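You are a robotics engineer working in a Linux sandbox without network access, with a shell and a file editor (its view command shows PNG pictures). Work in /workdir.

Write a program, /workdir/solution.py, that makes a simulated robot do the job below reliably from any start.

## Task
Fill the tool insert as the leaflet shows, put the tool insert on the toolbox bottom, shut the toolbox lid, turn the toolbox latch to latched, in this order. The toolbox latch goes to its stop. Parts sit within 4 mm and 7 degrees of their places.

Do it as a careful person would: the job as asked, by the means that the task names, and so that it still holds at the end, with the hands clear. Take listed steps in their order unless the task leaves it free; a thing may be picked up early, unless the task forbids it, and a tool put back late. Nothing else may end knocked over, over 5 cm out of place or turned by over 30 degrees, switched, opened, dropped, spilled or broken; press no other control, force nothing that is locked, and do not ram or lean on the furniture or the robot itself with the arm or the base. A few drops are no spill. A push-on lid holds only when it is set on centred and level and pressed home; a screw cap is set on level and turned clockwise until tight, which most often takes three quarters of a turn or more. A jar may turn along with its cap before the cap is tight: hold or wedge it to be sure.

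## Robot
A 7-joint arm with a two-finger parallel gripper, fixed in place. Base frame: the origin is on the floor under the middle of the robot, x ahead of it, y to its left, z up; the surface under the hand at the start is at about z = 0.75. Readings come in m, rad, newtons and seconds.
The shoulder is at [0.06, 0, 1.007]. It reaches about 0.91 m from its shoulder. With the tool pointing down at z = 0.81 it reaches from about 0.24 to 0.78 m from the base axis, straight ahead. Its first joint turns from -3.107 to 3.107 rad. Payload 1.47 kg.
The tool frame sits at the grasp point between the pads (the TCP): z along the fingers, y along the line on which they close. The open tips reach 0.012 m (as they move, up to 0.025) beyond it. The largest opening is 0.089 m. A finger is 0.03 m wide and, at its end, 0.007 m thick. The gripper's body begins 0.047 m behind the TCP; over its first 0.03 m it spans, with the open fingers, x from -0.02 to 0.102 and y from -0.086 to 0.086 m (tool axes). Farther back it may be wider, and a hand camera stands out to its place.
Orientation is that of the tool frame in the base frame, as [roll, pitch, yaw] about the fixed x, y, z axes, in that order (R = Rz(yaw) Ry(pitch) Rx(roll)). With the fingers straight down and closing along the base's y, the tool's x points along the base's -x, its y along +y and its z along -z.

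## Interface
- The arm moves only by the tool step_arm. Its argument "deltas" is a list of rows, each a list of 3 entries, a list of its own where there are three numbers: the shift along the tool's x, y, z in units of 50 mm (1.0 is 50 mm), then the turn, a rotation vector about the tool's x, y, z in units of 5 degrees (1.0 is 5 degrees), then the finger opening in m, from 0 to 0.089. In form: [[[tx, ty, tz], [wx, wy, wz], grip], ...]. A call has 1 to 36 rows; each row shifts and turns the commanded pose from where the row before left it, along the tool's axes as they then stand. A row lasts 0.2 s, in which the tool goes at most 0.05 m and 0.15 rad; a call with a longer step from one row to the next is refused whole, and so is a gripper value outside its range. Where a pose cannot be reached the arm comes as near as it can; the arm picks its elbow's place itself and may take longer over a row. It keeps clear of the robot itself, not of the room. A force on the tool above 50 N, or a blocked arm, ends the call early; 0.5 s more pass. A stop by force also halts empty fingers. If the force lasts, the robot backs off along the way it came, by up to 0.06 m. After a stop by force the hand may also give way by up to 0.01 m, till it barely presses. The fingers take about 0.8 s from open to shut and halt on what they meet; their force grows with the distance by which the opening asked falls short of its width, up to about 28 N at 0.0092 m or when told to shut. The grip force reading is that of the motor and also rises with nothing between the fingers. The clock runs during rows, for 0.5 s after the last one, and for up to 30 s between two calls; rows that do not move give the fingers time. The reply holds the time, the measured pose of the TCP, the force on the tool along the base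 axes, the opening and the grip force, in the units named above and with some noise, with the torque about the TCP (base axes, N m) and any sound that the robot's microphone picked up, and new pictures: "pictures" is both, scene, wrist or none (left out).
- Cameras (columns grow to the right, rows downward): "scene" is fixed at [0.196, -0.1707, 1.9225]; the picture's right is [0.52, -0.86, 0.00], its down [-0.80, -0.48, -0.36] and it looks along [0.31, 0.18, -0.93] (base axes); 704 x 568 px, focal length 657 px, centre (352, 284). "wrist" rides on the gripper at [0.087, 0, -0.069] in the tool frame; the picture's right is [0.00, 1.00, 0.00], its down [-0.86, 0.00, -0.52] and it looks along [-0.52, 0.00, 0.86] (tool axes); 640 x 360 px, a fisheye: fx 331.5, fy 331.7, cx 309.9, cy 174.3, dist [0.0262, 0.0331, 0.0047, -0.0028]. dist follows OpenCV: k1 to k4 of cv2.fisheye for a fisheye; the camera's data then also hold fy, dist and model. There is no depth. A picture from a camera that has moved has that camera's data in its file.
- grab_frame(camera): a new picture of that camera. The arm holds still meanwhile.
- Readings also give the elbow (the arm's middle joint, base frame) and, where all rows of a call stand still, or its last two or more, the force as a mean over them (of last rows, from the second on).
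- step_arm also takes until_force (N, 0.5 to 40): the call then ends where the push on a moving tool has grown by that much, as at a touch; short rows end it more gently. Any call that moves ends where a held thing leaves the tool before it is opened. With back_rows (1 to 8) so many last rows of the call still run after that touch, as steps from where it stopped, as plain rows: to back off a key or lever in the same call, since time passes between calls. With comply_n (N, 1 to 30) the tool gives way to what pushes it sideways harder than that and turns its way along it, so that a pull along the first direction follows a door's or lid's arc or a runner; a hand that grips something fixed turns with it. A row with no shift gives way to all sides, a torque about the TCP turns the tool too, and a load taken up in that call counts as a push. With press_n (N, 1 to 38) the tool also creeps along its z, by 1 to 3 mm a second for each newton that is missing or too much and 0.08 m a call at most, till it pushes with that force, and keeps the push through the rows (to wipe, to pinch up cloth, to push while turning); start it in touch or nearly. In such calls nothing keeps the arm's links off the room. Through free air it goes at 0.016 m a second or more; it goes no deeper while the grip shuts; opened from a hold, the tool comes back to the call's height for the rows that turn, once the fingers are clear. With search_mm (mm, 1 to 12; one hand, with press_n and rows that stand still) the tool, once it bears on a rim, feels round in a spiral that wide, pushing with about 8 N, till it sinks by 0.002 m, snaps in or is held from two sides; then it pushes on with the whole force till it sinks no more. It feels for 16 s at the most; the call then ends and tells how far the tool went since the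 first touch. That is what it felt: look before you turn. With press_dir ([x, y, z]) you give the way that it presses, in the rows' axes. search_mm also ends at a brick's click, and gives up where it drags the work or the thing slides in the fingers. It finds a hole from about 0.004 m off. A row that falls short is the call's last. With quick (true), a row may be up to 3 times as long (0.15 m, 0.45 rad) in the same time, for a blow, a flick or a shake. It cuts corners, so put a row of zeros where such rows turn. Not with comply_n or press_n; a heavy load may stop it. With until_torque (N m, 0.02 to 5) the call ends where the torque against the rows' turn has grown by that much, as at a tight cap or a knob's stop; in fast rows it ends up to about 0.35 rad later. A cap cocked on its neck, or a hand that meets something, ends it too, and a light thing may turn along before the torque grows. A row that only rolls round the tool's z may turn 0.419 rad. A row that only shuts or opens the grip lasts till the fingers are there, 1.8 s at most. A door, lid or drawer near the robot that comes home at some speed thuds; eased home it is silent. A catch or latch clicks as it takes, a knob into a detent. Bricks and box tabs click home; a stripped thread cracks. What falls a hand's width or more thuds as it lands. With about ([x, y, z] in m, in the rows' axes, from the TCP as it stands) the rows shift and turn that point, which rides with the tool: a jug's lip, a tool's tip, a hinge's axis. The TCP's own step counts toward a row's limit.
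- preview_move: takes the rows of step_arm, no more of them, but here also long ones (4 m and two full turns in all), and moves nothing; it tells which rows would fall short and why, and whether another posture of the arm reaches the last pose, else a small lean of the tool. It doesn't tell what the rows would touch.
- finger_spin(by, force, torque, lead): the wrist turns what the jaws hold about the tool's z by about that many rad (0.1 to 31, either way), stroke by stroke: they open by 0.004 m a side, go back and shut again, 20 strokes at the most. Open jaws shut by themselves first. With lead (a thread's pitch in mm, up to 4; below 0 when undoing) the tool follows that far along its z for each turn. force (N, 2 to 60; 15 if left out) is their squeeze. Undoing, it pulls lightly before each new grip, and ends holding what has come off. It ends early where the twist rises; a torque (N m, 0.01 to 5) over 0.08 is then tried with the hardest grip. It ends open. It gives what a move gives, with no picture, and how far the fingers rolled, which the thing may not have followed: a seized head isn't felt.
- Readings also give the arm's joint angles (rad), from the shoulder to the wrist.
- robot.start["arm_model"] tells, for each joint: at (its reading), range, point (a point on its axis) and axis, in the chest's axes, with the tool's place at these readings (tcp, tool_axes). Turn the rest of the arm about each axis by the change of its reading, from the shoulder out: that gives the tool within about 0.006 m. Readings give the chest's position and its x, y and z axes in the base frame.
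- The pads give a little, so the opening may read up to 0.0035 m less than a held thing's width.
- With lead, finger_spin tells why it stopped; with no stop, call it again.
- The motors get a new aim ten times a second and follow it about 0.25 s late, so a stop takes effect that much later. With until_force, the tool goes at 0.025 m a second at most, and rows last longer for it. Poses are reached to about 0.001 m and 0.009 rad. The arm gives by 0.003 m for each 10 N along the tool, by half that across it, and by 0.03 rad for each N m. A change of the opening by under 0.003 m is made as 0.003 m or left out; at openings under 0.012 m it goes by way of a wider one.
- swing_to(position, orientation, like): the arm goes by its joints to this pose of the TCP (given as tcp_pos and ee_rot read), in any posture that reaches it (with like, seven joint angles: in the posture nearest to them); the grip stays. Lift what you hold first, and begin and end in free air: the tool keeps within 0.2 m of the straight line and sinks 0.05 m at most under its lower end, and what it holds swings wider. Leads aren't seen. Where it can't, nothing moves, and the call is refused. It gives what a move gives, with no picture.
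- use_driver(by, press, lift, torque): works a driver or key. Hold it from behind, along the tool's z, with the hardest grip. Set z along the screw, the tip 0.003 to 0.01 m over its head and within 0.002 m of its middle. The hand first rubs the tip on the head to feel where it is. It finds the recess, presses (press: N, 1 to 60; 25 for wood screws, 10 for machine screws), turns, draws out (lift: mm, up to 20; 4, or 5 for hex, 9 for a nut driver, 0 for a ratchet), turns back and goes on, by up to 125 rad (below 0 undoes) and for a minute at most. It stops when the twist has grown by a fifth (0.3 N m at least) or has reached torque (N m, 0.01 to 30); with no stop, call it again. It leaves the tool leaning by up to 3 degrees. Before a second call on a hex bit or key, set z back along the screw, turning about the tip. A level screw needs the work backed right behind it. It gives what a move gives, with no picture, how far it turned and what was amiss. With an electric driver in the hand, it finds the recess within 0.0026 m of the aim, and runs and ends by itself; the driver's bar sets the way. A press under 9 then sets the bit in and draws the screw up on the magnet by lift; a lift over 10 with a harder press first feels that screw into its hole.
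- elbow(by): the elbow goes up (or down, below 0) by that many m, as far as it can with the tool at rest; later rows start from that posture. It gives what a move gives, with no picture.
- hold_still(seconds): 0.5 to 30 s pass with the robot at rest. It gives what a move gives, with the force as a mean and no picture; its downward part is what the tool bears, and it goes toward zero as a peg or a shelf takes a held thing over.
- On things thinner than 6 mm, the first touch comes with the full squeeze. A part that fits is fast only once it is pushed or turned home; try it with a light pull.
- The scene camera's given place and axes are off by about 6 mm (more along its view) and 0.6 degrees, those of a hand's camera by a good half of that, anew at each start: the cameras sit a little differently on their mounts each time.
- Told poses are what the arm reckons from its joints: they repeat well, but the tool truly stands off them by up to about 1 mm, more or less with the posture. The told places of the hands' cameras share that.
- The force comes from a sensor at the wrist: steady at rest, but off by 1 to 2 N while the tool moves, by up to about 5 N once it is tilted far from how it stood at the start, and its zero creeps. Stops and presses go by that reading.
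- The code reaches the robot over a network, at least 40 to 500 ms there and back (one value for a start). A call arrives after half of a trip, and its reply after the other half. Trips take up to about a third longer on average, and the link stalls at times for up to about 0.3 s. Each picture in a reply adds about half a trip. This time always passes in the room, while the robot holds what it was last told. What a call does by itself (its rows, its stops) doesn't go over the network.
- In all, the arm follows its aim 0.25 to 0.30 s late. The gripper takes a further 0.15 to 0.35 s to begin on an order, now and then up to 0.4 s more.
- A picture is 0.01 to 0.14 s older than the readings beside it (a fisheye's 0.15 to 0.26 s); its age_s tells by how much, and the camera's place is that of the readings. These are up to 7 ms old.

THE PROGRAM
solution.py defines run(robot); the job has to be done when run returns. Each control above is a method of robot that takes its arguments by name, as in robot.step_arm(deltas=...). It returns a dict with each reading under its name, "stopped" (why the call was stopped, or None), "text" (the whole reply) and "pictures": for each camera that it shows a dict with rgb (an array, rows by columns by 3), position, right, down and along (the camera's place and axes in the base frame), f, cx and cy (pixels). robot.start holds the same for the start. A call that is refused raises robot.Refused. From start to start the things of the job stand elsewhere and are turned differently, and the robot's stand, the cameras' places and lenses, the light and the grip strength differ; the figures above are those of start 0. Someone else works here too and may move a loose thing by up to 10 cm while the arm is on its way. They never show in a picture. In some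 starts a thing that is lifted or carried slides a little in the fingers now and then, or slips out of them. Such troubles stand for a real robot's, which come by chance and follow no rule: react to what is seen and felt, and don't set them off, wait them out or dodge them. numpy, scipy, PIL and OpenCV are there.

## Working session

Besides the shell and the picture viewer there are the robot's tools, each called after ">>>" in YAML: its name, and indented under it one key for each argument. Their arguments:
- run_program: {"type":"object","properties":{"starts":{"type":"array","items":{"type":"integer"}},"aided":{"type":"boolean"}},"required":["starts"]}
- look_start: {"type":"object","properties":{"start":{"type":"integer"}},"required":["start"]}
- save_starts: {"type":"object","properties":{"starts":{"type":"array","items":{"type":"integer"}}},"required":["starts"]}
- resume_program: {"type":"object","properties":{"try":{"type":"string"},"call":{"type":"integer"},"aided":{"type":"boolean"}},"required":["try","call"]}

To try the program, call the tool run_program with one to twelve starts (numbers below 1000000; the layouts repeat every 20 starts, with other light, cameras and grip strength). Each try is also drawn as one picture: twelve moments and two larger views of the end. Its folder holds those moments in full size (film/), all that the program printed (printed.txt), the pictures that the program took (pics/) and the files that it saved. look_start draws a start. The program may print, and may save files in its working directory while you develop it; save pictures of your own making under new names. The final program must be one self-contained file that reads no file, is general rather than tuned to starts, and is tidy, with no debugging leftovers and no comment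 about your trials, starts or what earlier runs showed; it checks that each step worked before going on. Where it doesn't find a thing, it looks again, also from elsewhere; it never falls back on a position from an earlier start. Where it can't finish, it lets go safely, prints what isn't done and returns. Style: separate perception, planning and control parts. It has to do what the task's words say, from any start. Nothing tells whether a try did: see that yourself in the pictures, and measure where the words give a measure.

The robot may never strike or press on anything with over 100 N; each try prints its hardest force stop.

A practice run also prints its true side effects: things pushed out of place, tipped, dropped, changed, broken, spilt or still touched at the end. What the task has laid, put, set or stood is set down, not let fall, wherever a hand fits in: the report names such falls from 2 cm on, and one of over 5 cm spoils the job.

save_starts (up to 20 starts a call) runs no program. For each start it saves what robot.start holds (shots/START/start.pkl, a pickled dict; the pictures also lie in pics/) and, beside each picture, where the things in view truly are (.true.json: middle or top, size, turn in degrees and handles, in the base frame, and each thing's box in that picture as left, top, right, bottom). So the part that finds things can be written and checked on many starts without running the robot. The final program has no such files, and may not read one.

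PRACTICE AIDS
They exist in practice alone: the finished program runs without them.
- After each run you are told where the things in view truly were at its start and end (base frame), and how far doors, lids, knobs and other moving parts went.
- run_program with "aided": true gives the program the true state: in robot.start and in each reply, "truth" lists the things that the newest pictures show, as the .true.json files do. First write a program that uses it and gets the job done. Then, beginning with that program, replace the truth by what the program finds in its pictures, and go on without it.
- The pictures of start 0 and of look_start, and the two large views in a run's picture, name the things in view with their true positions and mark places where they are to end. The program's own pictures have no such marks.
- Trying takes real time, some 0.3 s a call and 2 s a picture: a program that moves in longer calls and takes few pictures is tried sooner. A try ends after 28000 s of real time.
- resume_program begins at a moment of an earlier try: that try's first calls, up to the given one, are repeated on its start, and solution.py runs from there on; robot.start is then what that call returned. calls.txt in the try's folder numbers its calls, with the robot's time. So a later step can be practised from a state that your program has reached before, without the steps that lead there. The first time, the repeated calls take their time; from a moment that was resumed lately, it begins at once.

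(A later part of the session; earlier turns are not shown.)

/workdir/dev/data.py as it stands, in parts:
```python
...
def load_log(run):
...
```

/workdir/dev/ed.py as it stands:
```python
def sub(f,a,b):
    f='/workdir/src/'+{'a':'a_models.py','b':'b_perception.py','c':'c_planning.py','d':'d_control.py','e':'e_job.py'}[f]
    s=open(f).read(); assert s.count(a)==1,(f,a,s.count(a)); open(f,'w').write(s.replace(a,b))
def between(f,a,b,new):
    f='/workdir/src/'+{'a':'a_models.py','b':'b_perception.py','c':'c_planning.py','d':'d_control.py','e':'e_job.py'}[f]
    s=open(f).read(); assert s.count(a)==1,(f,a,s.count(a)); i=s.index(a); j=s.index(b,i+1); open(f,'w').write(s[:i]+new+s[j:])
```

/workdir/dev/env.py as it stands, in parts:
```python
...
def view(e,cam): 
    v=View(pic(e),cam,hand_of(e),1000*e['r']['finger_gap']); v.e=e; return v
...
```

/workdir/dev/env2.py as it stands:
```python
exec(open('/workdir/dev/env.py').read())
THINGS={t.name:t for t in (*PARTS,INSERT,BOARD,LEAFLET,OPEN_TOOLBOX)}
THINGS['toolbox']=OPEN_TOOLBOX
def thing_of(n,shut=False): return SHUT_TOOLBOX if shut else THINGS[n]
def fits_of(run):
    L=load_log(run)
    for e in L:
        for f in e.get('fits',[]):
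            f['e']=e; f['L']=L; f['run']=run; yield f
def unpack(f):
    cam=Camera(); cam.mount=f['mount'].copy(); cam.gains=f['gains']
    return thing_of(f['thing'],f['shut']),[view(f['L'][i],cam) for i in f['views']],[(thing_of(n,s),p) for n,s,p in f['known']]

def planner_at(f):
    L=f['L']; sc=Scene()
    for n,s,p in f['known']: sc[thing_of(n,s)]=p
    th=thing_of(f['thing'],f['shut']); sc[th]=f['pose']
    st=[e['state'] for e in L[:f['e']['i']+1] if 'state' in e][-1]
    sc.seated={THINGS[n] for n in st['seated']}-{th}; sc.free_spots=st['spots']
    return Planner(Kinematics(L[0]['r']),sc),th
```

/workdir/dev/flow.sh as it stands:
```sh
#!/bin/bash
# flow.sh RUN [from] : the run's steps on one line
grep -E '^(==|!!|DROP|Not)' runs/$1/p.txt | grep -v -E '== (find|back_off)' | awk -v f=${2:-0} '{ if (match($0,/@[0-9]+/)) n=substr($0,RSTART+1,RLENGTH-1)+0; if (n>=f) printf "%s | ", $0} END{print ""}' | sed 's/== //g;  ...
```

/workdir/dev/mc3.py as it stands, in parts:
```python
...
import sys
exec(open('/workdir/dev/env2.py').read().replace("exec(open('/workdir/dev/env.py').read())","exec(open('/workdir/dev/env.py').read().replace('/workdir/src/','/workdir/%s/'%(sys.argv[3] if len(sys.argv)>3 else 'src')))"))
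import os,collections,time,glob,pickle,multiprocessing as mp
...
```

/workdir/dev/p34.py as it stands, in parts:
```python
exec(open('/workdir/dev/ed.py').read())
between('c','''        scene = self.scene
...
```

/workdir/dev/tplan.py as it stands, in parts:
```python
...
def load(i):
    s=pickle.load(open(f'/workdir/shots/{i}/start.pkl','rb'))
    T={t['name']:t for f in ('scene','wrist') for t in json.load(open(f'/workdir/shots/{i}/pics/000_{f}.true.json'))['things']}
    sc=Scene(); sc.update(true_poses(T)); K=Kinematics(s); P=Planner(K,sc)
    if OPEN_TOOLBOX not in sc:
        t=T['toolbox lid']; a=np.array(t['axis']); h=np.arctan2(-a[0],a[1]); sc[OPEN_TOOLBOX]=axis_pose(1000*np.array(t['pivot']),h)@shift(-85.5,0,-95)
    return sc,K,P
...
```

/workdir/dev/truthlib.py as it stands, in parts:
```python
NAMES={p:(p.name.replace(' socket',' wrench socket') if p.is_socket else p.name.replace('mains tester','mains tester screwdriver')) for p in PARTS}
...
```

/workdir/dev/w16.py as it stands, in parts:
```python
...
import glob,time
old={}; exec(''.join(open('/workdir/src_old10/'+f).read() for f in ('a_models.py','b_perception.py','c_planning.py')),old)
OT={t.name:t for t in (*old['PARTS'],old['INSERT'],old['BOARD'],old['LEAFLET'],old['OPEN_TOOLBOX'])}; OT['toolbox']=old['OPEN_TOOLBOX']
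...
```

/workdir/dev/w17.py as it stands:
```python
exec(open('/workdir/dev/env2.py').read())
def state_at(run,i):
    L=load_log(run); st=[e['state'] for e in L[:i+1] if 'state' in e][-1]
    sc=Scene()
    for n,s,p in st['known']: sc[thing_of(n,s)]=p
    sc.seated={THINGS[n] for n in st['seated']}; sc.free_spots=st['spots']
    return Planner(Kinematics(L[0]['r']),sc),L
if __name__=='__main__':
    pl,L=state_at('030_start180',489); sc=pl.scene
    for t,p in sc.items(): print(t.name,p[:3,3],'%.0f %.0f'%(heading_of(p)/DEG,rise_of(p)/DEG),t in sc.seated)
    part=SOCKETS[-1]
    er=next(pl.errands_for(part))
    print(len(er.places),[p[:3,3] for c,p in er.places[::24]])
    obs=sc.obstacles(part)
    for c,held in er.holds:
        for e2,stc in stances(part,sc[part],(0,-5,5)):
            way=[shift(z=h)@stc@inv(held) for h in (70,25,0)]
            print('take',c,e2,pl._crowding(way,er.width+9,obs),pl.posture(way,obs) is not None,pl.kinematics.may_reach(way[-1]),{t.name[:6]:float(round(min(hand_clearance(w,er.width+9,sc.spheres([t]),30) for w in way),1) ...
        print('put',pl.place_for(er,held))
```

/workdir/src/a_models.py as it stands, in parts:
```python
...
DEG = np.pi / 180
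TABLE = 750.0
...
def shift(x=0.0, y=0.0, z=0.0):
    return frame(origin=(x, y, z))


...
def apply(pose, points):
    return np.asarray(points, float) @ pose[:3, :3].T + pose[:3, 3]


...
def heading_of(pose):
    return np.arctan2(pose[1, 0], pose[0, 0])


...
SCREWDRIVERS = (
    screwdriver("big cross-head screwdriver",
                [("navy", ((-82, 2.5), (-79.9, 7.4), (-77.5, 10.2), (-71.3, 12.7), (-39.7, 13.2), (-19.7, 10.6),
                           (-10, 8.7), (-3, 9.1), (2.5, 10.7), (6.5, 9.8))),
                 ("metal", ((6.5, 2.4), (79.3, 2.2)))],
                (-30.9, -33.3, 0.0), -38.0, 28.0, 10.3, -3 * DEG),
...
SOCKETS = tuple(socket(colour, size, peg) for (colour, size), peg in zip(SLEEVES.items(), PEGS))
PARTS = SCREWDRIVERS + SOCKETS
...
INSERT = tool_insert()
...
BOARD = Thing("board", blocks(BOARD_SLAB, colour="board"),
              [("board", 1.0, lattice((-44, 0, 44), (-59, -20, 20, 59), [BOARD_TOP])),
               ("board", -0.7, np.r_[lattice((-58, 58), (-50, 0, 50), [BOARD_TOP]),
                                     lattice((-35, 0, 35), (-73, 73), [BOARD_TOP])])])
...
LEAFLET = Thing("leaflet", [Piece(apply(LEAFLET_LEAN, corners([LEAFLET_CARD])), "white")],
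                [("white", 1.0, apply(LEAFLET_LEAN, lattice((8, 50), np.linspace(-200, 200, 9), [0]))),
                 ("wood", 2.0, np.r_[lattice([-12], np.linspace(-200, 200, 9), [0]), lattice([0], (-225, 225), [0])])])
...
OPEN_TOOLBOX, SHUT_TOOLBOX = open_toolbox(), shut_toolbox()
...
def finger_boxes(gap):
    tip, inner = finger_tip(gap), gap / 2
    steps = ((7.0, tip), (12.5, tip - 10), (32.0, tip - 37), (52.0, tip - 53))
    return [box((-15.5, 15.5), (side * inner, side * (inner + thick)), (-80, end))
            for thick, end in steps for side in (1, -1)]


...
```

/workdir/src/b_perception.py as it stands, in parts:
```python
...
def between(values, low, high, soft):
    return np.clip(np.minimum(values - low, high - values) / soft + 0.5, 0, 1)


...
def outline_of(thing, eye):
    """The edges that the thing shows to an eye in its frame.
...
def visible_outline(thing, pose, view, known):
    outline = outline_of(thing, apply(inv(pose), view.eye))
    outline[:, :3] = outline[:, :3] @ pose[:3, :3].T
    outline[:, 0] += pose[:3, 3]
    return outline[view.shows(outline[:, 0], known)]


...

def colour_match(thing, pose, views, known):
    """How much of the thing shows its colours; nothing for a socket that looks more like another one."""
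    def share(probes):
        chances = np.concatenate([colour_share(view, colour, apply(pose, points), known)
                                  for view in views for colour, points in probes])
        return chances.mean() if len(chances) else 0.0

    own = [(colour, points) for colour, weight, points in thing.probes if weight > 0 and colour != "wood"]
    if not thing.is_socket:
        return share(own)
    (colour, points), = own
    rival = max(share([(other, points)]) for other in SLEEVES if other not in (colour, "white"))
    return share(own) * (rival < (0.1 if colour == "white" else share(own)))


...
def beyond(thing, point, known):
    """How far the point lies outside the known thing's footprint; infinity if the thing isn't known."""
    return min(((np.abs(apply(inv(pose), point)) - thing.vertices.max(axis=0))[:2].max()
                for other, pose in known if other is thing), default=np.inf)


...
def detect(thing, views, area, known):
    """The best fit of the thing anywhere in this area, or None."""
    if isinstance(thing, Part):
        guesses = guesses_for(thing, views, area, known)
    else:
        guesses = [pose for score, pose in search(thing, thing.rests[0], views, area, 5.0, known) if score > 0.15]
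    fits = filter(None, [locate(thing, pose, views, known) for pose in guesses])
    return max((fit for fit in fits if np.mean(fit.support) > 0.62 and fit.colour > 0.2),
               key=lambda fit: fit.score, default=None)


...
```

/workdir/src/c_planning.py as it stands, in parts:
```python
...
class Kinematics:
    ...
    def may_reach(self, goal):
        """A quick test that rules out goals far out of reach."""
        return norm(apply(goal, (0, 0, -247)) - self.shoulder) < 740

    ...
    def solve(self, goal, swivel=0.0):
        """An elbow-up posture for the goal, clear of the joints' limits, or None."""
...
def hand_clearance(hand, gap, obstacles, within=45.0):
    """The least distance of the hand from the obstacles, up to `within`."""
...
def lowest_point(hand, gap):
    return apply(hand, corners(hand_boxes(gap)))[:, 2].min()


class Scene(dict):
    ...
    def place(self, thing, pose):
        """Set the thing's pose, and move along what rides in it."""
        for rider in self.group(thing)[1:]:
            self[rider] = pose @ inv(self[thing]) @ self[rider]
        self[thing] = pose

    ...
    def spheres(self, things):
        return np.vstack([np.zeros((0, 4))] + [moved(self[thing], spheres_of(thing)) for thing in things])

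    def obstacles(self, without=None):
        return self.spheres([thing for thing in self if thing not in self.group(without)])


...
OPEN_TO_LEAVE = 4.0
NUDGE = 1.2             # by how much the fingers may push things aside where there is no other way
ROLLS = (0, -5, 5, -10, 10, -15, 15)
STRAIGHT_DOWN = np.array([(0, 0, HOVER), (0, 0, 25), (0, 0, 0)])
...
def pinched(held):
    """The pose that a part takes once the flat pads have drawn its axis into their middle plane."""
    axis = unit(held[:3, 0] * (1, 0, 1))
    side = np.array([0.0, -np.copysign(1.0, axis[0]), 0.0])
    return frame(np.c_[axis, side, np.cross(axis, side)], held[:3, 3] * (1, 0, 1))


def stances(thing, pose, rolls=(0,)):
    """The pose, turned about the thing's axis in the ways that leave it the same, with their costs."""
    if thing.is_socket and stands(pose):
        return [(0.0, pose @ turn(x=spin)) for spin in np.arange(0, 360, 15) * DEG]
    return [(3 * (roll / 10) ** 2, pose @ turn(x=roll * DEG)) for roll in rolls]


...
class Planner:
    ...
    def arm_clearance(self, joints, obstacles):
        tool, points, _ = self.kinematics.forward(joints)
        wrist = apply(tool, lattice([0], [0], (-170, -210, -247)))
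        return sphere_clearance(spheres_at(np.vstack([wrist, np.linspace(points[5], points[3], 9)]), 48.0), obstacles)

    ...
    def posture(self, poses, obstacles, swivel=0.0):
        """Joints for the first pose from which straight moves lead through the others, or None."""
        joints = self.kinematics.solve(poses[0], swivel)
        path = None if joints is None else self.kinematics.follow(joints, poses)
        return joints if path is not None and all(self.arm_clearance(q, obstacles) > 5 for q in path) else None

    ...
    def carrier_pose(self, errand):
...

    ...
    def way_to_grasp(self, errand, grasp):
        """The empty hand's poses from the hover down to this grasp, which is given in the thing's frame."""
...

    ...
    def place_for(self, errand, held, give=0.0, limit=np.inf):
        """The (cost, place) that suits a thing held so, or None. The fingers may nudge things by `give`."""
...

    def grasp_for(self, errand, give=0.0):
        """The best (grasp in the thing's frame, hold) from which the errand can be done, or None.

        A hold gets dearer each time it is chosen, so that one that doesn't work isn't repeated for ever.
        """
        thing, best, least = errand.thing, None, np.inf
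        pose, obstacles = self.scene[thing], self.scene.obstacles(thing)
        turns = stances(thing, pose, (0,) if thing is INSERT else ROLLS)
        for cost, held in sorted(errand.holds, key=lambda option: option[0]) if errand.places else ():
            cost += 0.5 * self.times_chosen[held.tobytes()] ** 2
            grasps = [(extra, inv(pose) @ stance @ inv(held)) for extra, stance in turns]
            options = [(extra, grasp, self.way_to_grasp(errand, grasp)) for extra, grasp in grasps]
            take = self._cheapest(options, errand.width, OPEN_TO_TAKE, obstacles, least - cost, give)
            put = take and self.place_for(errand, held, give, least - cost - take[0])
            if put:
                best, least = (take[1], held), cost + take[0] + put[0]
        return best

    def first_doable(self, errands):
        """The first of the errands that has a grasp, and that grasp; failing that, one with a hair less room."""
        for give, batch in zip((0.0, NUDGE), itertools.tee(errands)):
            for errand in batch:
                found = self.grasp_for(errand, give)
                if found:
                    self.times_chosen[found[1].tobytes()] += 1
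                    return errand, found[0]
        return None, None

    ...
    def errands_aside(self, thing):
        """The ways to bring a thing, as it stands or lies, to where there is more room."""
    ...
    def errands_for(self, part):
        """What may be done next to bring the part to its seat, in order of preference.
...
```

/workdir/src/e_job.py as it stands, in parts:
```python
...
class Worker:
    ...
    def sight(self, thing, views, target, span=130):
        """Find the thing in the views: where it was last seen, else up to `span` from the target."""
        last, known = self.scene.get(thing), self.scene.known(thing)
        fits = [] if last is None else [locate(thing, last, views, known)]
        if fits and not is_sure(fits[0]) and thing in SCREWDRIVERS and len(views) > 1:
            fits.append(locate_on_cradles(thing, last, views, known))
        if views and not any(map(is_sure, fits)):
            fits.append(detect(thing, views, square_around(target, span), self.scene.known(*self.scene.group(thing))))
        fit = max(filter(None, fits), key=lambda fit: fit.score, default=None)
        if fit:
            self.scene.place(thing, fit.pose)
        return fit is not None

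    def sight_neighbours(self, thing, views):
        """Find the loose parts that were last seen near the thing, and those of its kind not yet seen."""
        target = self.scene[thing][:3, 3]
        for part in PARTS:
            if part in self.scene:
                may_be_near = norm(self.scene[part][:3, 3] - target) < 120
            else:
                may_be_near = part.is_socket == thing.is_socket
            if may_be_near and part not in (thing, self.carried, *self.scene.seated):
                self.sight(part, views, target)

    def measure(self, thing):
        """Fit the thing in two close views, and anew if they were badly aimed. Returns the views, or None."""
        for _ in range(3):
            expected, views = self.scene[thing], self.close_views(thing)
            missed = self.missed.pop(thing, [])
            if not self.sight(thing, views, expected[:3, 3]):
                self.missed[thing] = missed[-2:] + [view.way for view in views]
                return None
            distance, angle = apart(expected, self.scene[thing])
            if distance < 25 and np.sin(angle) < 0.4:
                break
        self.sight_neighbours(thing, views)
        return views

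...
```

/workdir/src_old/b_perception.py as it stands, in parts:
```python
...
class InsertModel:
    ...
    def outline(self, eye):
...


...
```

```bash
cd /workdir; export OMP_NUM_THREADS=1 OPENBLAS_NUM_THREADS=1; cat dev/truthlib.py | head -40; cat > dev/w29.py <<'E'
# visible share of every detection in past runs, true against false
exec(open('/workdir/dev/env2.py').read())
import glob
rows=[]
for r in sorted(glob.glob('/workdir/runs/02[5-9]_*')+glob.glob('/workdir/runs/03*_*')):
    try: L=load_log(r[14:])
    except Exception as ex: continue
    for e in L:
        for f in e.get('detects',[]):
            if f['pose'] is None: continue
            f['L']=L; th,V,known=unpack(f)
            if not isinstance(th,Part): continue
            T=None
            for i in f['views'][::-1]:
                t=L[i].get('truth',{})
                if NAMES.get(th) in t: T=t[NAMES[th]]; break
            d=norm(1000*np.array(T['centre'])-f['pose'][:3,3]) if T and 'centre' in T else np.inf
            sh=[len(visible_outline(th,f['pose'],v,known))/max(1,len(outline_of(th,apply(inv(f['pose']),v.eye)))) for v in V]
            n=[len(visible_outline(th,f['pose'],v,known)) for v in V]
            rows.append((r[14:],e['i'],th.name[:8],d,np.round(sh,2),n,e['tag'][:20],beyond(LEAFLET,f['pose'][:3,3],known),th.is_socket))
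print(len(rows))
for r in rows:
    if r[3]>(12 if r[8] else 30) or max(r[4])<0.75: print(*r[:3],'%.0f'%r[3],*r[4:7],'%.0f'%r[7])
print('least off leaflet',sorted(round(r[7]) for r in rows)[:10])
E
python dev/w29.py 2>&1 | cut -c1-200 | tail -50
```

```text
NAMES={p:(p.name.replace(' socket',' wrench socket') if p.is_socket else p.name.replace('mains tester','mains tester screwdriver')) for p in PARTS}
def true_part(p,t):
    c=1000*np.array(t['centre'])
    if p.is_socket:
        if t['tilt']<30: return axis_pose(c,0,np.pi/2)
        return axis_pose(c,(t['yaw']+90)*DEG,0)
    return axis_pose(c,t['yaw']*DEG,-t['tilt']*DEG)
def true_poses(T):
    D={}
    if 'tool insert' in T:
        t=T['tool insert']; D[INSERT]=axis_pose((1000*t['centre'][0],1000*t['centre'][1],753.5),t['yaw']*DEG)
    if 'toolbox bottom' in T:
        t=T['toolbox bottom']; D[OPEN_TOOLBOX]=axis_pose((1000*t['top'][0],1000*t['top'][1],750),(t['yaw']+90)*DEG)
    for p,n in NAMES.items():
        if n in T: D[p]=true_part(p,T[n])
    return D
030_start194 205 slim fla 175 [0.26 0.27] [20, 25] find slim flat screw 276
030_start194 221 slim fla 343 [0.36] [29] find slim flat screw 436
030_start194 231 slim fla 320 [0.49] [42] find slim flat screw 220
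030_start194 238 slim fla 409 [0.37] [28] find slim flat screw 252
030_start194 248 slim fla 367 [0.39] [32] find slim flat screw 431
030_start194 258 slim fla 447 [0.39] [32] find slim flat screw 8
030_start194 287 slim fla 447 [0.38] [31] find slim flat screw 9
030_start194 295 slim fla 367 [0.37] [30] find slim flat screw 431
030_start194 308 slim fla 424 [0.72] [58] find slim flat screw 274
030_start194 329 slim fla 410 [0.36] [27] find slim flat screw 251
030_start194 337 slim fla 579 [0.22] [18] find slim flat screw 560
030_start194 355 slim fla 591 [0.46] [36] find slim flat screw 650
030_start194 362 slim fla 584 [0.24] [20] find slim flat screw 565
030_start194 371 slim fla 369 [0.29] [23] find slim flat screw 433
030_start194 385 slim fla 342 [0.36] [29] find slim flat screw 436
030_start194 402 slim fla 313 [0.47] [39] find slim flat screw 220
030_start194 411 slim fla 409 [0.39] [30] find slim flat screw 251
030_start194 443 slim fla 388 [0.8] [65] find slim flat screw 235
030_start194 450 slim fla 407 [0.39] [30] find slim flat screw 251
030_start194 475 slim fla 412 [0.18] [14] find slim flat screw 268
030_start194 484 slim fla 325 [0.49] [41] find slim flat screw 219
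030_start194 491 slim fla 410 [0.37] [28] find slim flat screw 251
030_start194 506 slim fla 412 [0.35] [27] find slim flat screw 270
030_start194 518 slim fla 386 [0.77] [62] find slim flat screw 233
030_start194 527 slim fla 409 [0.37] [28] find slim flat screw 252
030_start194 551 slim fla 396 [0.  0.4] [0, 35] find slim flat screw 257
030_start194 565 slim fla 411 [0.36] [27] find slim flat screw 251
030_start194 576 slim fla 439 [0.5 0. ] [41, 0] find slim flat screw 300
030_start194 586 slim fla 410 [0.73] [58] find slim flat screw 249
030_start194 612 slim fla 407 [0. 1.] [0, 86] find slim flat screw 265
030_start194 632 slim fla 411 [0.36] [27] find slim flat screw 251
031_start184 267 green so 15 [0.39 0.93] [60, 129] find green socket 101
031_start184 371 green so 29 [0.46 0.3 ] [79, 55] find green socket 101
031_start184 381 green so 27 [0.58] [94] find green socket 112
031_start184 719 white so 128 [0.92 0.14] [141, 25] find pink socket 32
031_start188 24 white so 104 [0.54 0.29] [94, 48] learn_camera_mount  37
031_start188 295 white so 11 [0.   0.67] [0, 127] find purple socket -34
031_start192 479 white so 11 [0.35 0.67] [55, 110] find purple socket -8
031_start193 267 white so 201 [0.32 0.  ] [59, 0] find purple socket -9
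031_start193 360 white so 199 [0.29 0.5 ] [51, 72] find white socket -0
031_start193 374 white so 200 [0.04 0.35] [6, 61] find white socket 0
031_start193 405 white so 200 [0.05 0.36] [8, 62] find white socket -0
031_start193 423 white so 199 [0.16 0.37] [27, 64] find white socket -0
031_start193 441 white so 210 [0.25 0.  ] [45, 0] find white socket 2
031_start194 179 white so 10 [0.15 0.68] [26, 123] find yellow socket -5
031_start195 145 purple s 1 [0.36 0.  ] [73, 0] find green socket -71
031_start196 160 slim fla 121 [0.29 0.5 ] [25, 54] find slim flat screw 212
031_start199 184 white so 2 [0.   0.51] [0, 70] find yellow socket -40
031_start199 208 white so 95 [0.65 0.  ] [123, 0] find red socket 38
least off leaflet [-111, -107, -106, -103, -102, -102, -100, -99, -99, -99]
```

```bash
cd /workdir; export OMP_NUM_THREADS=1 OPENBLAS_NUM_THREADS=1; python - <<'E' 2>&1 | cut -c1-200 | tail -3
exec(open('/workdir/dev/ed.py').read())
sub('b','''    return min(((np.abs(apply(inv(pose), point)) - thing.vertices.max(axis=0))[:2].max()
                for other, pose in known if other is thing), default=np.inf)
''','''    low, high = thing.vertices.min(axis=0), thing.vertices.max(axis=0)
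    local = [apply(inv(pose), point) for other, pose in known if other is thing]
    return min((np.maximum(low - at, at - high)[:2].max() for at in local), default=np.inf)
''')
exec(open('/workdir/dev/env.py').read())
for t in (INSERT,BOARD,LEAFLET,OPEN_TOOLBOX): print(t.name,t.vertices.min(0),t.vertices.max(0))
E
cat >> dev/w29.py <<'E'
import pickle; pickle.dump(rows,open('/tmp/rows.pkl','wb'))
E
python dev/w29.py > /dev/null 2>&1; python - <<'E' 2>&1 | cut -c1-200 | tail -70
import pickle,numpy as np
exec(open('/workdir/dev/env.py').read())
for t in (INSERT,BOARD,LEAFLET,OPEN_TOOLBOX): print(t.name,t.vertices.min(0),t.vertices.max(0))
R=pickle.load(open('/tmp/rows.pkl','rb'))
good=[r for r in R if r[3]<(16 if r[8] else 30)]; bad=[r for r in R if not r[3]<(16 if r[8] else 30)]
print(len(good),len(bad))
for n,G in (('good',good),('bad',bad)):
    print(n,np.histogram([max(r[4]) for r in G],[0,.2,.3,.4,.5,.6,.7,.8,1.01])[0],'leaflet',np.histogram([r[7] for r in G],[-999,0,10,20,30,40,60,1e9])[0])
for r in good:
    if max(r[4])<0.62 or r[7]<45: print('G',*r[:3],'%.0f'%r[3],*r[4:7],'%.0f'%r[7])
for r in bad:
    if r[0] not in ('030_start194',): print('B',*r[:3],'%.0f'%r[3],*r[4:7],'%.0f'%r[7])
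E
```

```text
board [-50. -65.   0.] [50. 65.  9.]
leaflet [  -0.87 -210.     -0.5 ] [149.37 210.   257.71]
open toolbox [ -82. -142.    0.] [183.95 142.   231.06]
tool insert [-116.   -51.5   -4.5] [114.   51.5  60.5]
board [-50. -65.   0.] [50. 65.  9.]
leaflet [  -0.87 -210.     -0.5 ] [149.37 210.   257.71]
open toolbox [ -82. -142.    0.] [183.95 142.   231.06]
745 63
good [  1   1   2   3   3   8  10 717] leaflet [  0   0   0   2  16  61 666]
bad [ 1  8 24  9  6  4  6  5] leaflet [ 5  5  0  0  0  1 52]
G 026_start119 148 white so 1 [0.   0.49] [0, 67] find yellow socket 109
G 026_start120 24 purple s 1 [1. 1.] [155, 164] learn_camera_mount  33
G 026_start122 48 purple s 3 [1. 1.] [183, 176] learn_camera_mount  33
G 026_start122 224 purple s 2 [1. 1.] [188, 185] find pink socket 34
G 026_start126 22 purple s 2 [1. 1.] [161, 165] learn_camera_mount  41
G 026_start87 30 red sock 1 [1. 1.] [134, 158] learn_camera_mount  40
G 026_start87 236 white so 3 [0.   0.38] [0, 74] find purple socket 116
G 026_start88 24 red sock 2 [1. 1.] [160, 157] learn_camera_mount  25
G 026_start88 24 purple s 2 [1. 1.] [160, 163] learn_camera_mount  44
G 026_start88 187 red sock 2 [1. 1.] [155, 155] find red socket 25
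G 027_start142 142 purple s 2 [0.86 1.  ] [164, 180] find yellow socket 35
G 027_start142 192 purple s 2 [1. 1.] [187, 187] find pink socket 34
G 027_start142 220 purple s 2 [1. 1.] [187, 195] find purple socket 37
G 027_start146 24 purple s 1 [1. 1.] [162, 165] learn_camera_mount  41
G 027_start147 50 red sock 1 [1. 1.] [154, 157] learn_camera_mount  41
G 028_start147 52 red sock 1 [1. 1.] [147, 159] learn_camera_mount  41
G 028_start160 24 purple s 1 [1. 1.] [157, 167] learn_camera_mount  32
G 028_start162 116 purple s 1 [0.2  0.48] [32, 67] find green socket 35
G 028_start162 138 purple s 2 [1. 1.] [189, 181] find yellow socket 35
G 028_start162 188 purple s 2 [1. 1.] [185, 184] find pink socket 36
G 028_start166 129 purple s 7 [0.26 0.15] [50, 26] find green socket 49
G 028_start173 186 white so 2 [0.   0.53] [0, 76] find yellow socket 132
G 028_start179 207 white so 2 [0.01 0.47] [2, 64] find yellow socket 109
G 030_start180 24 purple s 1 [1. 1.] [156, 166] learn_camera_mount  42
G 030_start182 182 purple s 1 [0.74 1.  ] [143, 181] find yellow socket 35
G 030_start182 328 purple s 1 [1. 1.] [190, 186] find pink socket 36
G 030_start185 153 purple s 5 [0.18 0.  ] [34, 0] find green socket 78
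G 030_start185 324 purple s 1 [0.53 0.18] [92, 31] find purple socket 215
G 030_start187 49 red sock 1 [1. 1.] [140, 159] learn_camera_mount  41
G 030_start188 47 red sock 2 [1. 1.] [161, 157] learn_camera_mount  32
G 031_start180 24 purple s 1 [1. 1.] [156, 165] learn_camera_mount  42
G 031_start188 24 red sock 2 [1. 1.] [161, 159] learn_camera_mount  32
G 031_start191 28 red sock 1 [1. 1.] [137, 161] learn_camera_mount  38
G 031_start191 28 purple s 1 [1. 1.] [137, 164] learn_camera_mount  37
G 031_start192 26 pink soc 3 [1. 1.] [159, 167] learn_camera_mount  43
G 031_start195 145 purple s 1 [0.36 0.  ] [73, 0] find green socket 60
G 031_start199 184 white so 2 [0.   0.51] [0, 70] find yellow socket 109
B 026_start134 22 slim fla 535 [0.   0.68 0.   0.  ] [0, 40, 0, 0] learn_camera_mount  556
B 027_start153 230 white so 175 [0.79 0.  ] [144, 0] find purple socket 200
B 027_start154 20 slim fla 535 [0.   0.55 0.   0.  ] [0, 33, 0, 0] learn_camera_mount  554
B 027_start159 185 white so 129 [0.73 0.09] [133, 15] find red socket 209
B 028_start147 224 red sock 127 [0.37 0.62] [60, 88] find red socket 234
B 028_start164 22 slim fla 738 [0.39 0.   0.   0.  ] [26, 0, 0, 0] learn_camera_mount  296
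B 028_start164 62 slim fla 547 [0.39] [28] find slim flat screw 614
B 028_start171 22 slim fla 516 [0.   0.41 0.   0.  ] [0, 25, 0, 0] learn_camera_mount  544
B 030_start180 24 white so 225 [0.   0.26] [0, 45] learn_camera_mount  46
B 030_start185 300 white so 23 [0.  0.7] [0, 114] find purple socket 135
B 030_start185 318 purple s 22 [0.94 1.  ] [119, 180] find purple socket 196
B 030_start188 43 slim fla 372 [0.   0.   0.49 0.  ] [0, 0, 37, 0] learn_camera_mount  4
B 030_start188 73 slim fla 256 [0.34] [27] find slim flat screw -3
B 031_start184 371 green so 29 [0.46 0.3 ] [79, 55] find green socket 250
B 031_start184 381 green so 27 [0.58] [94] find green socket 260
B 031_start184 719 white so 128 [0.92 0.14] [141, 25] find pink socket 181
B 031_start188 24 white so 104 [0.54 0.29] [94, 48] learn_camera_mount  185
B 031_start193 267 white so 201 [0.32 0.  ] [59, 0] find purple socket -9
B 031_start193 360 white so 199 [0.29 0.5 ] [51, 72] find white socket -0
B 031_start193 374 white so 200 [0.04 0.35] [6, 61] find white socket 0
B 031_start193 405 white so 200 [0.05 0.36] [8, 62] find white socket -0
B 031_start193 423 white so 199 [0.16 0.37] [27, 64] find white socket -0
B 031_start193 441 white so 210 [0.25 0.  ] [45, 0] find white socket 2
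B 031_start196 160 slim fla 121 [0.29 0.5 ] [25, 54] find slim flat screw 361
B 031_start199 208 white so 95 [0.65 0.  ] [123, 0] find red socket 186
```

```bash
cd /workdir; export OMP_NUM_THREADS=1 OPENBLAS_NUM_THREADS=1; cp src_old12/b_perception.py src/b_perception.py; python - <<'E' 2>&1 | cut -c1-200 | tail -3
exec(open('/workdir/dev/ed.py').read())
sub('b','''def colour_match(''','''def well_shown(thing, pose, views, known):
    """Whether one of the views shows the greater part of the thing's outline."""
    return any(len(visible_outline(thing, pose, view, known))
               > 0.55 * len(outline_of(thing, apply(inv(pose), view.eye))) for view in views)


def colour_match(''')
sub('b','''    return max((fit for fit in fits if np.mean(fit.support) > 0.62 and fit.colour > 0.2),
               key=lambda fit: fit.score, default=None)
''','''    fits = [fit for fit in fits if np.mean(fit.support) > 0.62 and fit.colour > 0.2]
    return max((fit for fit in fits if well_shown(thing, fit.pose, views, known)),
               key=lambda fit: fit.score, default=None)
''')
sub('e','''        if views and not any(map(is_sure, fits)):
''','''        if views and span and not any(map(is_sure, fits)):
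''')
between('e','''    def sight_neighbours(''','''    def measure(''','''    def sight_neighbours(self, thing, views):
        """Find the loose parts that were last seen near the thing, and those of its kind not yet seen."""
        target = self.scene[thing][:3, 3]
        for part in PARTS:
            pose = self.scene.get(part)
            may_be_near = part.is_socket == thing.is_socket if pose is None else norm(pose[:3, 3] - target) < 120
            if may_be_near and part not in (thing, self.carried, *self.scene.seated):
                would_show = pose is None or well_shown(part, pose, views, self.scene.known(part))
                self.sight(part, views, target, 130 if would_show else 0)

''')
sub('a','(12.5, tip - 10)','(14.0, tip - 10)')
E
cat > dev/w30.py <<'E'
# visible share of the detections of large things
exec(open('/workdir/dev/env2.py').read())
import glob
for r in sorted(glob.glob('/workdir/runs/02*_*')+glob.glob('/workdir/runs/03*_*')):
    try: L=load_log(r[14:])
    except Exception as ex: continue
    for e in L:
        for f in e.get('detects',[]):
            if f['pose'] is None: continue
            f['L']=L; th=thing_of(f['thing'],f['shut'])
            if isinstance(th,Part): continue
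            th,V,known=unpack(f)
            sh=[len(visible_outline(th,f['pose'],v,known))/max(1,len(outline_of(th,apply(inv(f['pose']),v.eye)))) for v in V]
            print(r[14:],e['i'],th.name,np.round(sh,2),e['tag'])
E
python dev/w30.py 2>&1 | cut -c1-200 | tail -30
sed -i 's/src_old10/src_old12/' dev/w16.py; (timeout 560 python dev/w16.py 2>&1 | cut -c1-200 | tail -50)
```

```text
024_start95 50 board [1. 1.] learn_camera_mount 
024_start98 24 board [1. 1.] learn_camera_mount 
024_start99 26 board [1. 1.] learn_camera_mount 
026_start122 48 board [1. 1.] learn_camera_mount 
026_start126 22 board [1. 1.] learn_camera_mount 
026_start130 24 board [1. 1.] learn_camera_mount 
026_start133 26 board [1. 1.] learn_camera_mount 
026_start134 28 board [1. 1.] learn_camera_mount 
026_start137 26 board [1. 1.] learn_camera_mount 
026_start88 24 board [1. 1.] learn_camera_mount 
027_start143 22 board [1. 1.] learn_camera_mount 
027_start146 24 board [1. 1.] learn_camera_mount 
027_start147 446 tool insert [0.98 0.92] find tool insert
027_start149 24 board [1. 1.] learn_camera_mount 
028_start160 24 board [1. 1.] learn_camera_mount 
028_start162 22 board [1. 1.] learn_camera_mount 
028_start169 24 board [1. 1.] learn_camera_mount 
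028_start173 24 board [1. 1.] learn_camera_mount 
028_start173 331 open toolbox [0.53 0.61] find open toolbox
028_start176 26 board [1. 1.] learn_camera_mount 
030_start180 24 board [1. 1.] learn_camera_mount 
030_start181 26 board [1. 1.] learn_camera_mount 
030_start183 22 board [1. 1.] learn_camera_mount 
030_start188 47 board [1. 1.] learn_camera_mount 
031_start180 24 board [1. 1.] learn_camera_mount 
031_start184 827 open toolbox [0.57 0.64] find open toolbox
031_start192 67 tool insert [0.77 0.85] find tool insert
031_start194 26 board [1. 1.] learn_camera_mount 
031_start195 24 board [1. 1.] learn_camera_mount 
031_start196 24 board [1. 1.] learn_camera_mount 
028_start166 186 red socket red socket red socket [22.5  2.6 -9.7] [ 22.5   0.  -10. ] 0.7s
028_start171 161 yellow socket yellow socket yellow socket [22.5 -8.7 -5. ] [ 22.5 -10.    0. ] 0.5s
028_start178 129 green socket green socket green socket [22.5 10.  -0. ] [22.5  8.7 -5. ] 0.7s
028_start178 153 yellow socket yellow socket yellow socket [22.5  7.1 -7.1] [22.5  5.  -8.7] 0.6s
028_start178 233 pink socket pink socket pink socket [-11.6  -6.3  23.6] [-6.5 -6.7 25. ] 1.5s
028_start178 328 pink socket pink socket pink socket [11.6  0.  22.9] [11.6  5.8 21.8] 6.3s
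133 127
```

```bash
cd /workdir; export OMP_NUM_THREADS=1 OPENBLAS_NUM_THREADS=1; python - <<'E' 2>&1 | cut -c1-200 | tail -3
exec(open('/workdir/dev/ed.py').read())
sub('b','''    return max((fit for fit in fits if well_shown(thing, fit.pose, views, known)),
               key=lambda fit: fit.score, default=None)
''','''    if isinstance(thing, Part):
        fits = [fit for fit in fits if well_shown(thing, fit.pose, views, known)]
    return max(fits, key=lambda fit: fit.score, default=None)
''')
sub('c','''NUDGE = 1.2             # by how much the fingers may push things aside where there is no other way
''','''NUDGES = (0.0, 1.2, 3.0)    # by how much the fingers may push things aside: more only if there is no other way
''')
sub('c','''that has a grasp, and that grasp; failing that, one with a hair less room."""
        for give, batch in zip((0.0, NUDGE), itertools.tee(errands)):
''','''that has a grasp, and that grasp; failing that, one with a hair less room."""
        for give, batch in zip(NUDGES, itertools.tee(errands, len(NUDGES))):
''')
sub('c','''            options = [(extra, grasp, self.way_to_grasp(errand, grasp)) for extra, grasp in grasps]
''','''            options = [(extra, grasp, self.way_to_grasp(errand, grasp)) for extra, grasp in grasps
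                       if lowest_point(pose @ grasp, errand.width) > TABLE]
''')
E
grep -n "== seat" runs/031_start196/p.txt | tail -22 | head -8;  grep -n "== seat" runs/031_start188/p.txt | tail -22 | head -12; grep -n "== seat" runs/031_start184/p.txt | head -30
```

```text
47:== seat big cross-head screwdriver @24 
89:== seat slim flat screwdriver @48 
122:== seat slim flat screwdriver @68 
140:== seat slim flat screwdriver @76 
150:== seat slim flat screwdriver @80 
161:== seat slim flat screwdriver @84 
171:== seat slim flat screwdriver @88 
184:== seat slim flat screwdriver @95 
321:== seat red socket @168 
356:== seat red socket @188 
404:== seat red socket @220 
444:== seat pink socket @242 
506:== seat purple socket @274 
534:== seat purple socket @289 
571:== seat purple socket @311 
675:== seat purple socket @373 
716:== seat purple socket @398 
736:== seat purple socket @407 
756:== seat purple socket @416 
778:== seat purple socket @427 
48:== seat big cross-head screwdriver @26 
89:== seat slim flat screwdriver @50 
132:== seat slim cross-head screwdriver @76 
163:== seat slim cross-head screwdriver @96 
210:== seat mains tester @118 
251:== seat green socket @142 
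288:== seat green socket @162 
463:== seat green socket @262 
628:== seat green socket @363 
784:== seat green socket @453 
828:== seat green socket @478 
868:== seat yellow socket @500 
909:== seat yellow socket @524 
955:== seat yellow socket @552 
978:== seat yellow socket @564 
1002:== seat yellow socket @577 
1025:== seat yellow socket @589 
1101:== seat yellow socket @617 
1138:== seat yellow socket @639 
1177:== seat yellow socket @664 
1217:== seat red socket @686 
1271:== seat pink socket @713 
1332:== seat purple socket @745 
1377:== seat white socket @769 
1417:== seat green socket @791 
```

```bash
cd /workdir; export OMP_NUM_THREADS=1 OPENBLAS_NUM_THREADS=1; dev/flow.sh 031_start188 240 2500 | cut -c1-2500; cat > dev/w24.py <<'E'
__name__='x'
exec(open('/workdir/dev/w17.py').read())
for run,i,part in (('031_start196',95,SCREWDRIVERS[1]),('031_start188',427,SOCKETS[4]),('030_start184',233,SOCKETS[1]),('030_start180',489,SOCKETS[5]),('030_start188',197,SOCKETS[1])):
    pl,L=state_at(run,i); sc=pl.scene; print(run,part.name)
    for k in range(6):
        t0=time.time(); er,gr=pl.first_doable(pl.errands_for(part))
        if er is None: print('STUCK'); break
        h=inv(gr) if er.thing is INSERT or er.by_the_ends else pinched(inv(gr))
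        sc.seated.discard(er.thing); place=pl.carrier_pose(er)@pl.place_for(er,h,3.0)[1]
        print('  ',er.thing.name,er.by_the_ends,len(er.holds),'room %.1f'%hand_clearance(sc[er.thing]@gr,er.width+9,sc.obstacles(er.thing)),sc[er.thing][:3,3],'->',place[:3,3],'%.0fs'%(time.time()-t0))
        sc.place(er.thing,place)
        if er.carrier is INSERT: break
E
timeout 500 python dev/w24.py 2>&1 | cut -c1-200 | tail -40
```

```text
seat pink @242 | take pink @248 | put @257 pink | seat purple @274 | take purple @278 | !! purple slipped @287 | seat purple @289 | take purple @295 | DROP purple | !! purple slipped @310 | seat purple @311 | take red @356 | put @365 red | seat purple @373 | take yellow @379 | put @388 yellow | seat purple @398 | take purple @402 | !! hand was stopped @406 | seat purple @407 | take purple @411 | !! hand was stopped @415 | seat purple @416 | take purple @420 | !! hand was stopped @426 | seat purple @427 | take purple @433 | !! hand was stopped @439 | seat purple @440 | take purple @444 | !! hand was stopped @448 | seat purple @449 | take purple @453 | !! hand was stopped @459 | seat purple @460 | take purple @464 | !! hand was stopped @470 | seat purple @472 | take purple @478 | !! hand was stopped @484 | seat purple @486 | take purple @492 | !! hand was stopped @498 | seat purple @500 | take purple @504 | !! hand was stopped @510 | seat purple @512 | take purple @516 | !! hand was stopped @520 | seat purple @521 | take purple @527 | !! hand was stopped @533 | seat purple @535 | take purple @539 | !! hand was stopped @545 | seat purple @547 | take purple @551 | !! hand was stopped @557 | 
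031_start196 slim flat screwdriver
STUCK
031_start188 purple socket
   purple socket False 196 room 0.9 [516.13  95.89 762.  ] -> [ 423.53 -210.01  758.5 ] 2s
   purple socket False 2 room 45.0 [ 423.53 -210.01  758.5 ] -> [ 423.53 -210.01  762.5 ] 0s
   purple socket False 41 room 45.0 [ 423.53 -210.01  762.5 ] -> [544.26 102.73 766.7 ] 0s
030_start184 yellow socket
   green socket False 41 room 3.7 [ 398.11 -320.76  766.76] -> [ 237.4  -380.64  762.5 ] 5s
   yellow socket False 116 room 0.6 [ 396.02 -351.72  760.  ] -> [ 199.66 -521.59  756.5 ] 1s
   yellow socket False 2 room 45.0 [ 199.66 -521.59  756.5 ] -> [ 199.66 -521.59  762.5 ] 0s
   yellow socket False 41 room 45.0 [ 199.66 -521.59  762.5 ] -> [ 423.3 -342.4  766.7] 1s
030_start180 white socket
   white socket False 186 room 45.0 [ 454.67 -143.65  758.  ] -> [ 454.67 -143.65  758.  ] 1s
   white socket False 2 room 45.0 [ 454.67 -143.65  758.  ] -> [ 454.67 -143.65  762.5 ] 0s
   white socket False 41 room 45.0 [ 454.67 -143.65  762.5 ] -> [582.78  40.48 766.7 ] 0s
030_start188 yellow socket
   tool insert False 24 room 7.6 [518.57  76.76 753.5 ] -> [454.93  13.12 753.5 ] 13s
   yellow socket False 41 room 37.9 [403.84 240.89 762.5 ] -> [480.98  77.33 766.7 ] 1s
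```

```bash
cd /workdir; export OMP_NUM_THREADS=1 OPENBLAS_NUM_THREADS=1; dev/flow.sh 031_start196 40 2500 | cut -c1-1500; for c in 68 95 122; do python dev/w26.py 031_start196 $c "slim flat" 2>&1 | cut -c1-220 | grep -v socket | tail -9; done
```

```text
seat slim flat sd @48 | take slim flat sd @54 | DROP slim flat sd | !! slim flat sd slipped @67 | seat slim flat sd @68 | !! fingers have no room @76 | seat slim flat sd @76 | !! fingers have no room @80 | seat slim flat sd @80 | !! fingers have no room @84 | seat slim flat sd @84 | !! fingers have no room @88 | seat slim flat sd @88 | !! fingers have no room @94 | seat slim flat sd @95 | !! fingers have no room @101 | seat slim flat sd @101 | !! fingers have no room @105 | seat slim flat sd @105 | !! fingers have no room @111 | seat slim flat sd @112 | !! fingers have no room @118 | seat slim flat sd @118 | !! fingers have no room @124 | seat slim flat sd @125 | !! fingers have no room @131 | seat slim flat sd @131 | !! fingers have no room @135 | seat slim flat sd @135 | !! fingers have no room @139 | seat slim flat sd @139 | !! fingers have no room @143 | seat slim flat sd @143 | !! fingers have no room @147 | seat slim flat sd @147 | !! fingers have no room @153 | seat slim flat sd @154 | !! fingers have no room @170 | 
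leaflet [ 840.1  -132.01  750.  ] -12 0 true None None | insert [194. 249.  -4.] box [ 216. -472.    0.]
tool insert [574.89  38.54 753.5 ] -85 0 true None None | insert [0. 0. 0.] box [ -49. -301.    4.]
board [719.41   4.65 750.  ] 180 0 true None None | insert [ 47. 141.  -4.] box [  95. -335.    0.]
slim flat screwdriver [586.67  82.53 755.4 ] -77 0 true [0.648, 0.148, 0.755] 0 | insert [-43.  16.   2.] box [ -37. -257.    5.]
slim cross-head screwdriver [ 597.93 -454.5   755.3 ] 62 -3 true [0.599, -0.453, 0.755] 3 | insert [493. -22.   2.] box [ -26. -794.    5.]
mains tester [ 626.98 -190.05  756.5 ] -42 -2 true [0.627, -0.189, 0.756] 2 | insert [232.  31.   3.] box [   3. -530.    6.]
seated ['big cr'] blockers []
    651 clear 0 may_reach 0 posture 0 places 1 24 [{'tool i': -2.3}, {'tool i': -2.3}]
    1232 clear 0 may_reach 0 posture 0 places 8 45 [{'tool i': -2.3}, {'tool i': -2.3}]
leaflet [ 840.1  -132.01  750.  ] -12 0 true None None | insert [194. 249.  -4.] box [ 216. -472.    0.]
tool insert [574.89  38.54 753.5 ] -85 0 true None None | insert [0. 0. 0.] box [ -49. -301.    4.]
board [719.41   4.65 750.  ] 180 0 true None None | insert [ 47. 141.  -4.] box [  95. -335.    0.]
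slim flat screwdriver [647.14 147.74 755.4 ] -70 0 true [0.648, 0.148, 0.755] 0 | insert [-102.   82.    2.] box [  23. -192.    5.]
slim cross-head screwdriver [ 597.93 -454.5   755.3 ] 62 -3 true [0.599, -0.453, 0.755] 3 | insert [493. -22.   2.] box [ -26. -794.    5.]
mains tester [ 626.98 -190.05  756.5 ] -42 -2 true [0.627, -0.189, 0.756] 2 | insert [232.  31.   3.] box [   3. -530.    6.]
seated ['big cr'] blockers []
    651 clear 0 may_reach 0 posture 0 places 1 24 [{'open t': -3.9, 'tool i': -3.5}, {'open t': -4.3, 'tool i': -1.7}]
    1232 clear 0 may_reach 0 posture 0 places 8 45 [{'open t': -1.8, 'tool i': -1.7}, {'open t': -1.9, 'tool i': -1.7}]
leaflet [ 840.1  -132.01  750.  ] -12 0 true None None | insert [194. 249.  -4.] box [ 216. -472.    0.]
tool insert [574.89  38.54 753.5 ] -85 0 true None None | insert [0. 0. 0.] box [ -49. -301.    4.]
board [719.41   4.65 750.  ] 180 0 true None None | insert [ 47. 141.  -4.] box [  95. -335.    0.]
slim flat screwdriver [647.36 146.89 755.4 ] -71 0 true [0.648, 0.148, 0.755] 0 | insert [-101.   82.    2.] box [  23. -193.    5.]
slim cross-head screwdriver [ 597.93 -454.5   755.3 ] 62 -3 true [0.599, -0.453, 0.755] 3 | insert [493. -22.   2.] box [ -26. -794.    5.]
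mains tester [ 626.98 -190.05  756.5 ] -42 -2 true [0.627, -0.189, 0.756] 2 | insert [232.  31.   3.] box [   3. -530.    6.]
seated ['big cr'] blockers []
    651 clear 0 may_reach 0 posture 0 places 1 24 [{'open t': -3.2, 'tool i': -3.4}, {'open t': -3.7, 'tool i': -1.6}]
    1232 clear 0 may_reach 0 posture 0 places 8 45 [{'open t': -1.7, 'tool i': -1.6}, {'open t': -1.8, 'tool i': -1.6}]
```

```bash
cd /workdir; export OMP_NUM_THREADS=1 OPENBLAS_NUM_THREADS=1; cat > /tmp/d.py <<'E'
__name__='x'
exec(open('/workdir/dev/w17.py').read())
pl,L=state_at('031_start196',95); sc=pl.scene; part=SCREWDRIVERS[1]
obs=sc.obstacles(part); e=next(pl.errands_aside(part)); rows=[]
for c,held in e.holds:
    for ex,stc in stances(part,sc[part],ROLLS):
        way=[shift(z=h)@stc@inv(held) for h in (70,25,0)]
        steps=np.concatenate([np.linspace(a,b,8) for a,b in zip(way,way[1:])])
        rooms={t.name[:6]:float(round(min(hand_clearance(w,e.width+9,sc.spheres([t]),3.5) for w in steps),1)) for t in (INSERT,OPEN_TOOLBOX,BOARD,SCREWDRIVERS[0])}
        rows.append((min(rooms.values()),rooms,way,round(lowest_point(way[-1],e.width+9)-750,1),ex))
rows.sort(key=lambda r:-r[0])
for r in rows[:14]:
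    H=r[2][-1]; q=pl.kinematics.solve(r[2][0])
    print(r[1],r[3],r[4],'pitch %.0f'%(np.arccos(-H[2,2])/DEG),pl.kinematics.may_reach(H),q is not None and round(pl.arm_clearance(q,obs)),pl.posture(r[2],obs) is not None)
print(L[95]['truth'].get('toolbox bottom'),sc[OPEN_TOOLBOX][:3,3],heading_of(sc[OPEN_TOOLBOX])/DEG)
E
python /tmp/d.py 2>&1 | cut -c1-250 | tail -20
```

```text
{'tool i': -1.7, 'open t': -2.0, 'board': 3.5, 'big cr': 3.5} -1.0 3.0 pitch 46 True 126 True
{'tool i': -1.7, 'open t': -2.0, 'board': 3.5, 'big cr': 3.5} -1.4 3.0 pitch 46 True 126 True
{'tool i': -3.5, 'open t': -1.4, 'board': 3.5, 'big cr': 3.5} -2.4 6.75 pitch 47 True 119 True
{'tool i': -3.5, 'open t': -1.4, 'board': 3.5, 'big cr': 3.5} -2.8 6.75 pitch 47 True 118 True
{'tool i': 0.0, 'open t': -3.7, 'board': 3.5, 'big cr': 3.5} 0.5 0.75 pitch 45 True 125 True
{'tool i': 0.0, 'open t': -3.7, 'board': 3.5, 'big cr': 3.5} 0.1 0.75 pitch 45 True 125 True
{'tool i': -3.5, 'open t': -3.9, 'board': 3.5, 'big cr': 3.5} -2.7 6.75 pitch 33 True 122 True
{'tool i': -3.5, 'open t': -3.9, 'board': 3.5, 'big cr': 3.5} -2.7 6.75 pitch 33 True 122 True
{'tool i': -1.7, 'open t': -4.7, 'board': 3.5, 'big cr': 3.5} -1.3 3.0 pitch 31 True 117 True
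{'tool i': -1.7, 'open t': -4.7, 'board': 3.5, 'big cr': 3.5} -1.3 3.0 pitch 31 True 117 True
{'tool i': 0.0, 'open t': -4.8, 'board': 3.5, 'big cr': 3.5} 0.1 0.75 pitch 30 True 112 True
{'tool i': 0.0, 'open t': -4.8, 'board': 3.5, 'big cr': 3.5} 0.1 0.75 pitch 30 True 112 True
{'tool i': 1.5, 'open t': -5.1, 'board': 3.5, 'big cr': 3.5} 2.0 0.0 pitch 45 True 116 True
{'tool i': 1.5, 'open t': -5.1, 'board': 3.5, 'big cr': 3.5} 1.6 0.0 pitch 45 True 116 True
{'name': 'toolbox bottom', 'top': [0.617, 0.344, 0.754], 'size': [0.232, 0.092], 'yaw': -86.0} [624.1  339.99 750.  ] 0.0
```

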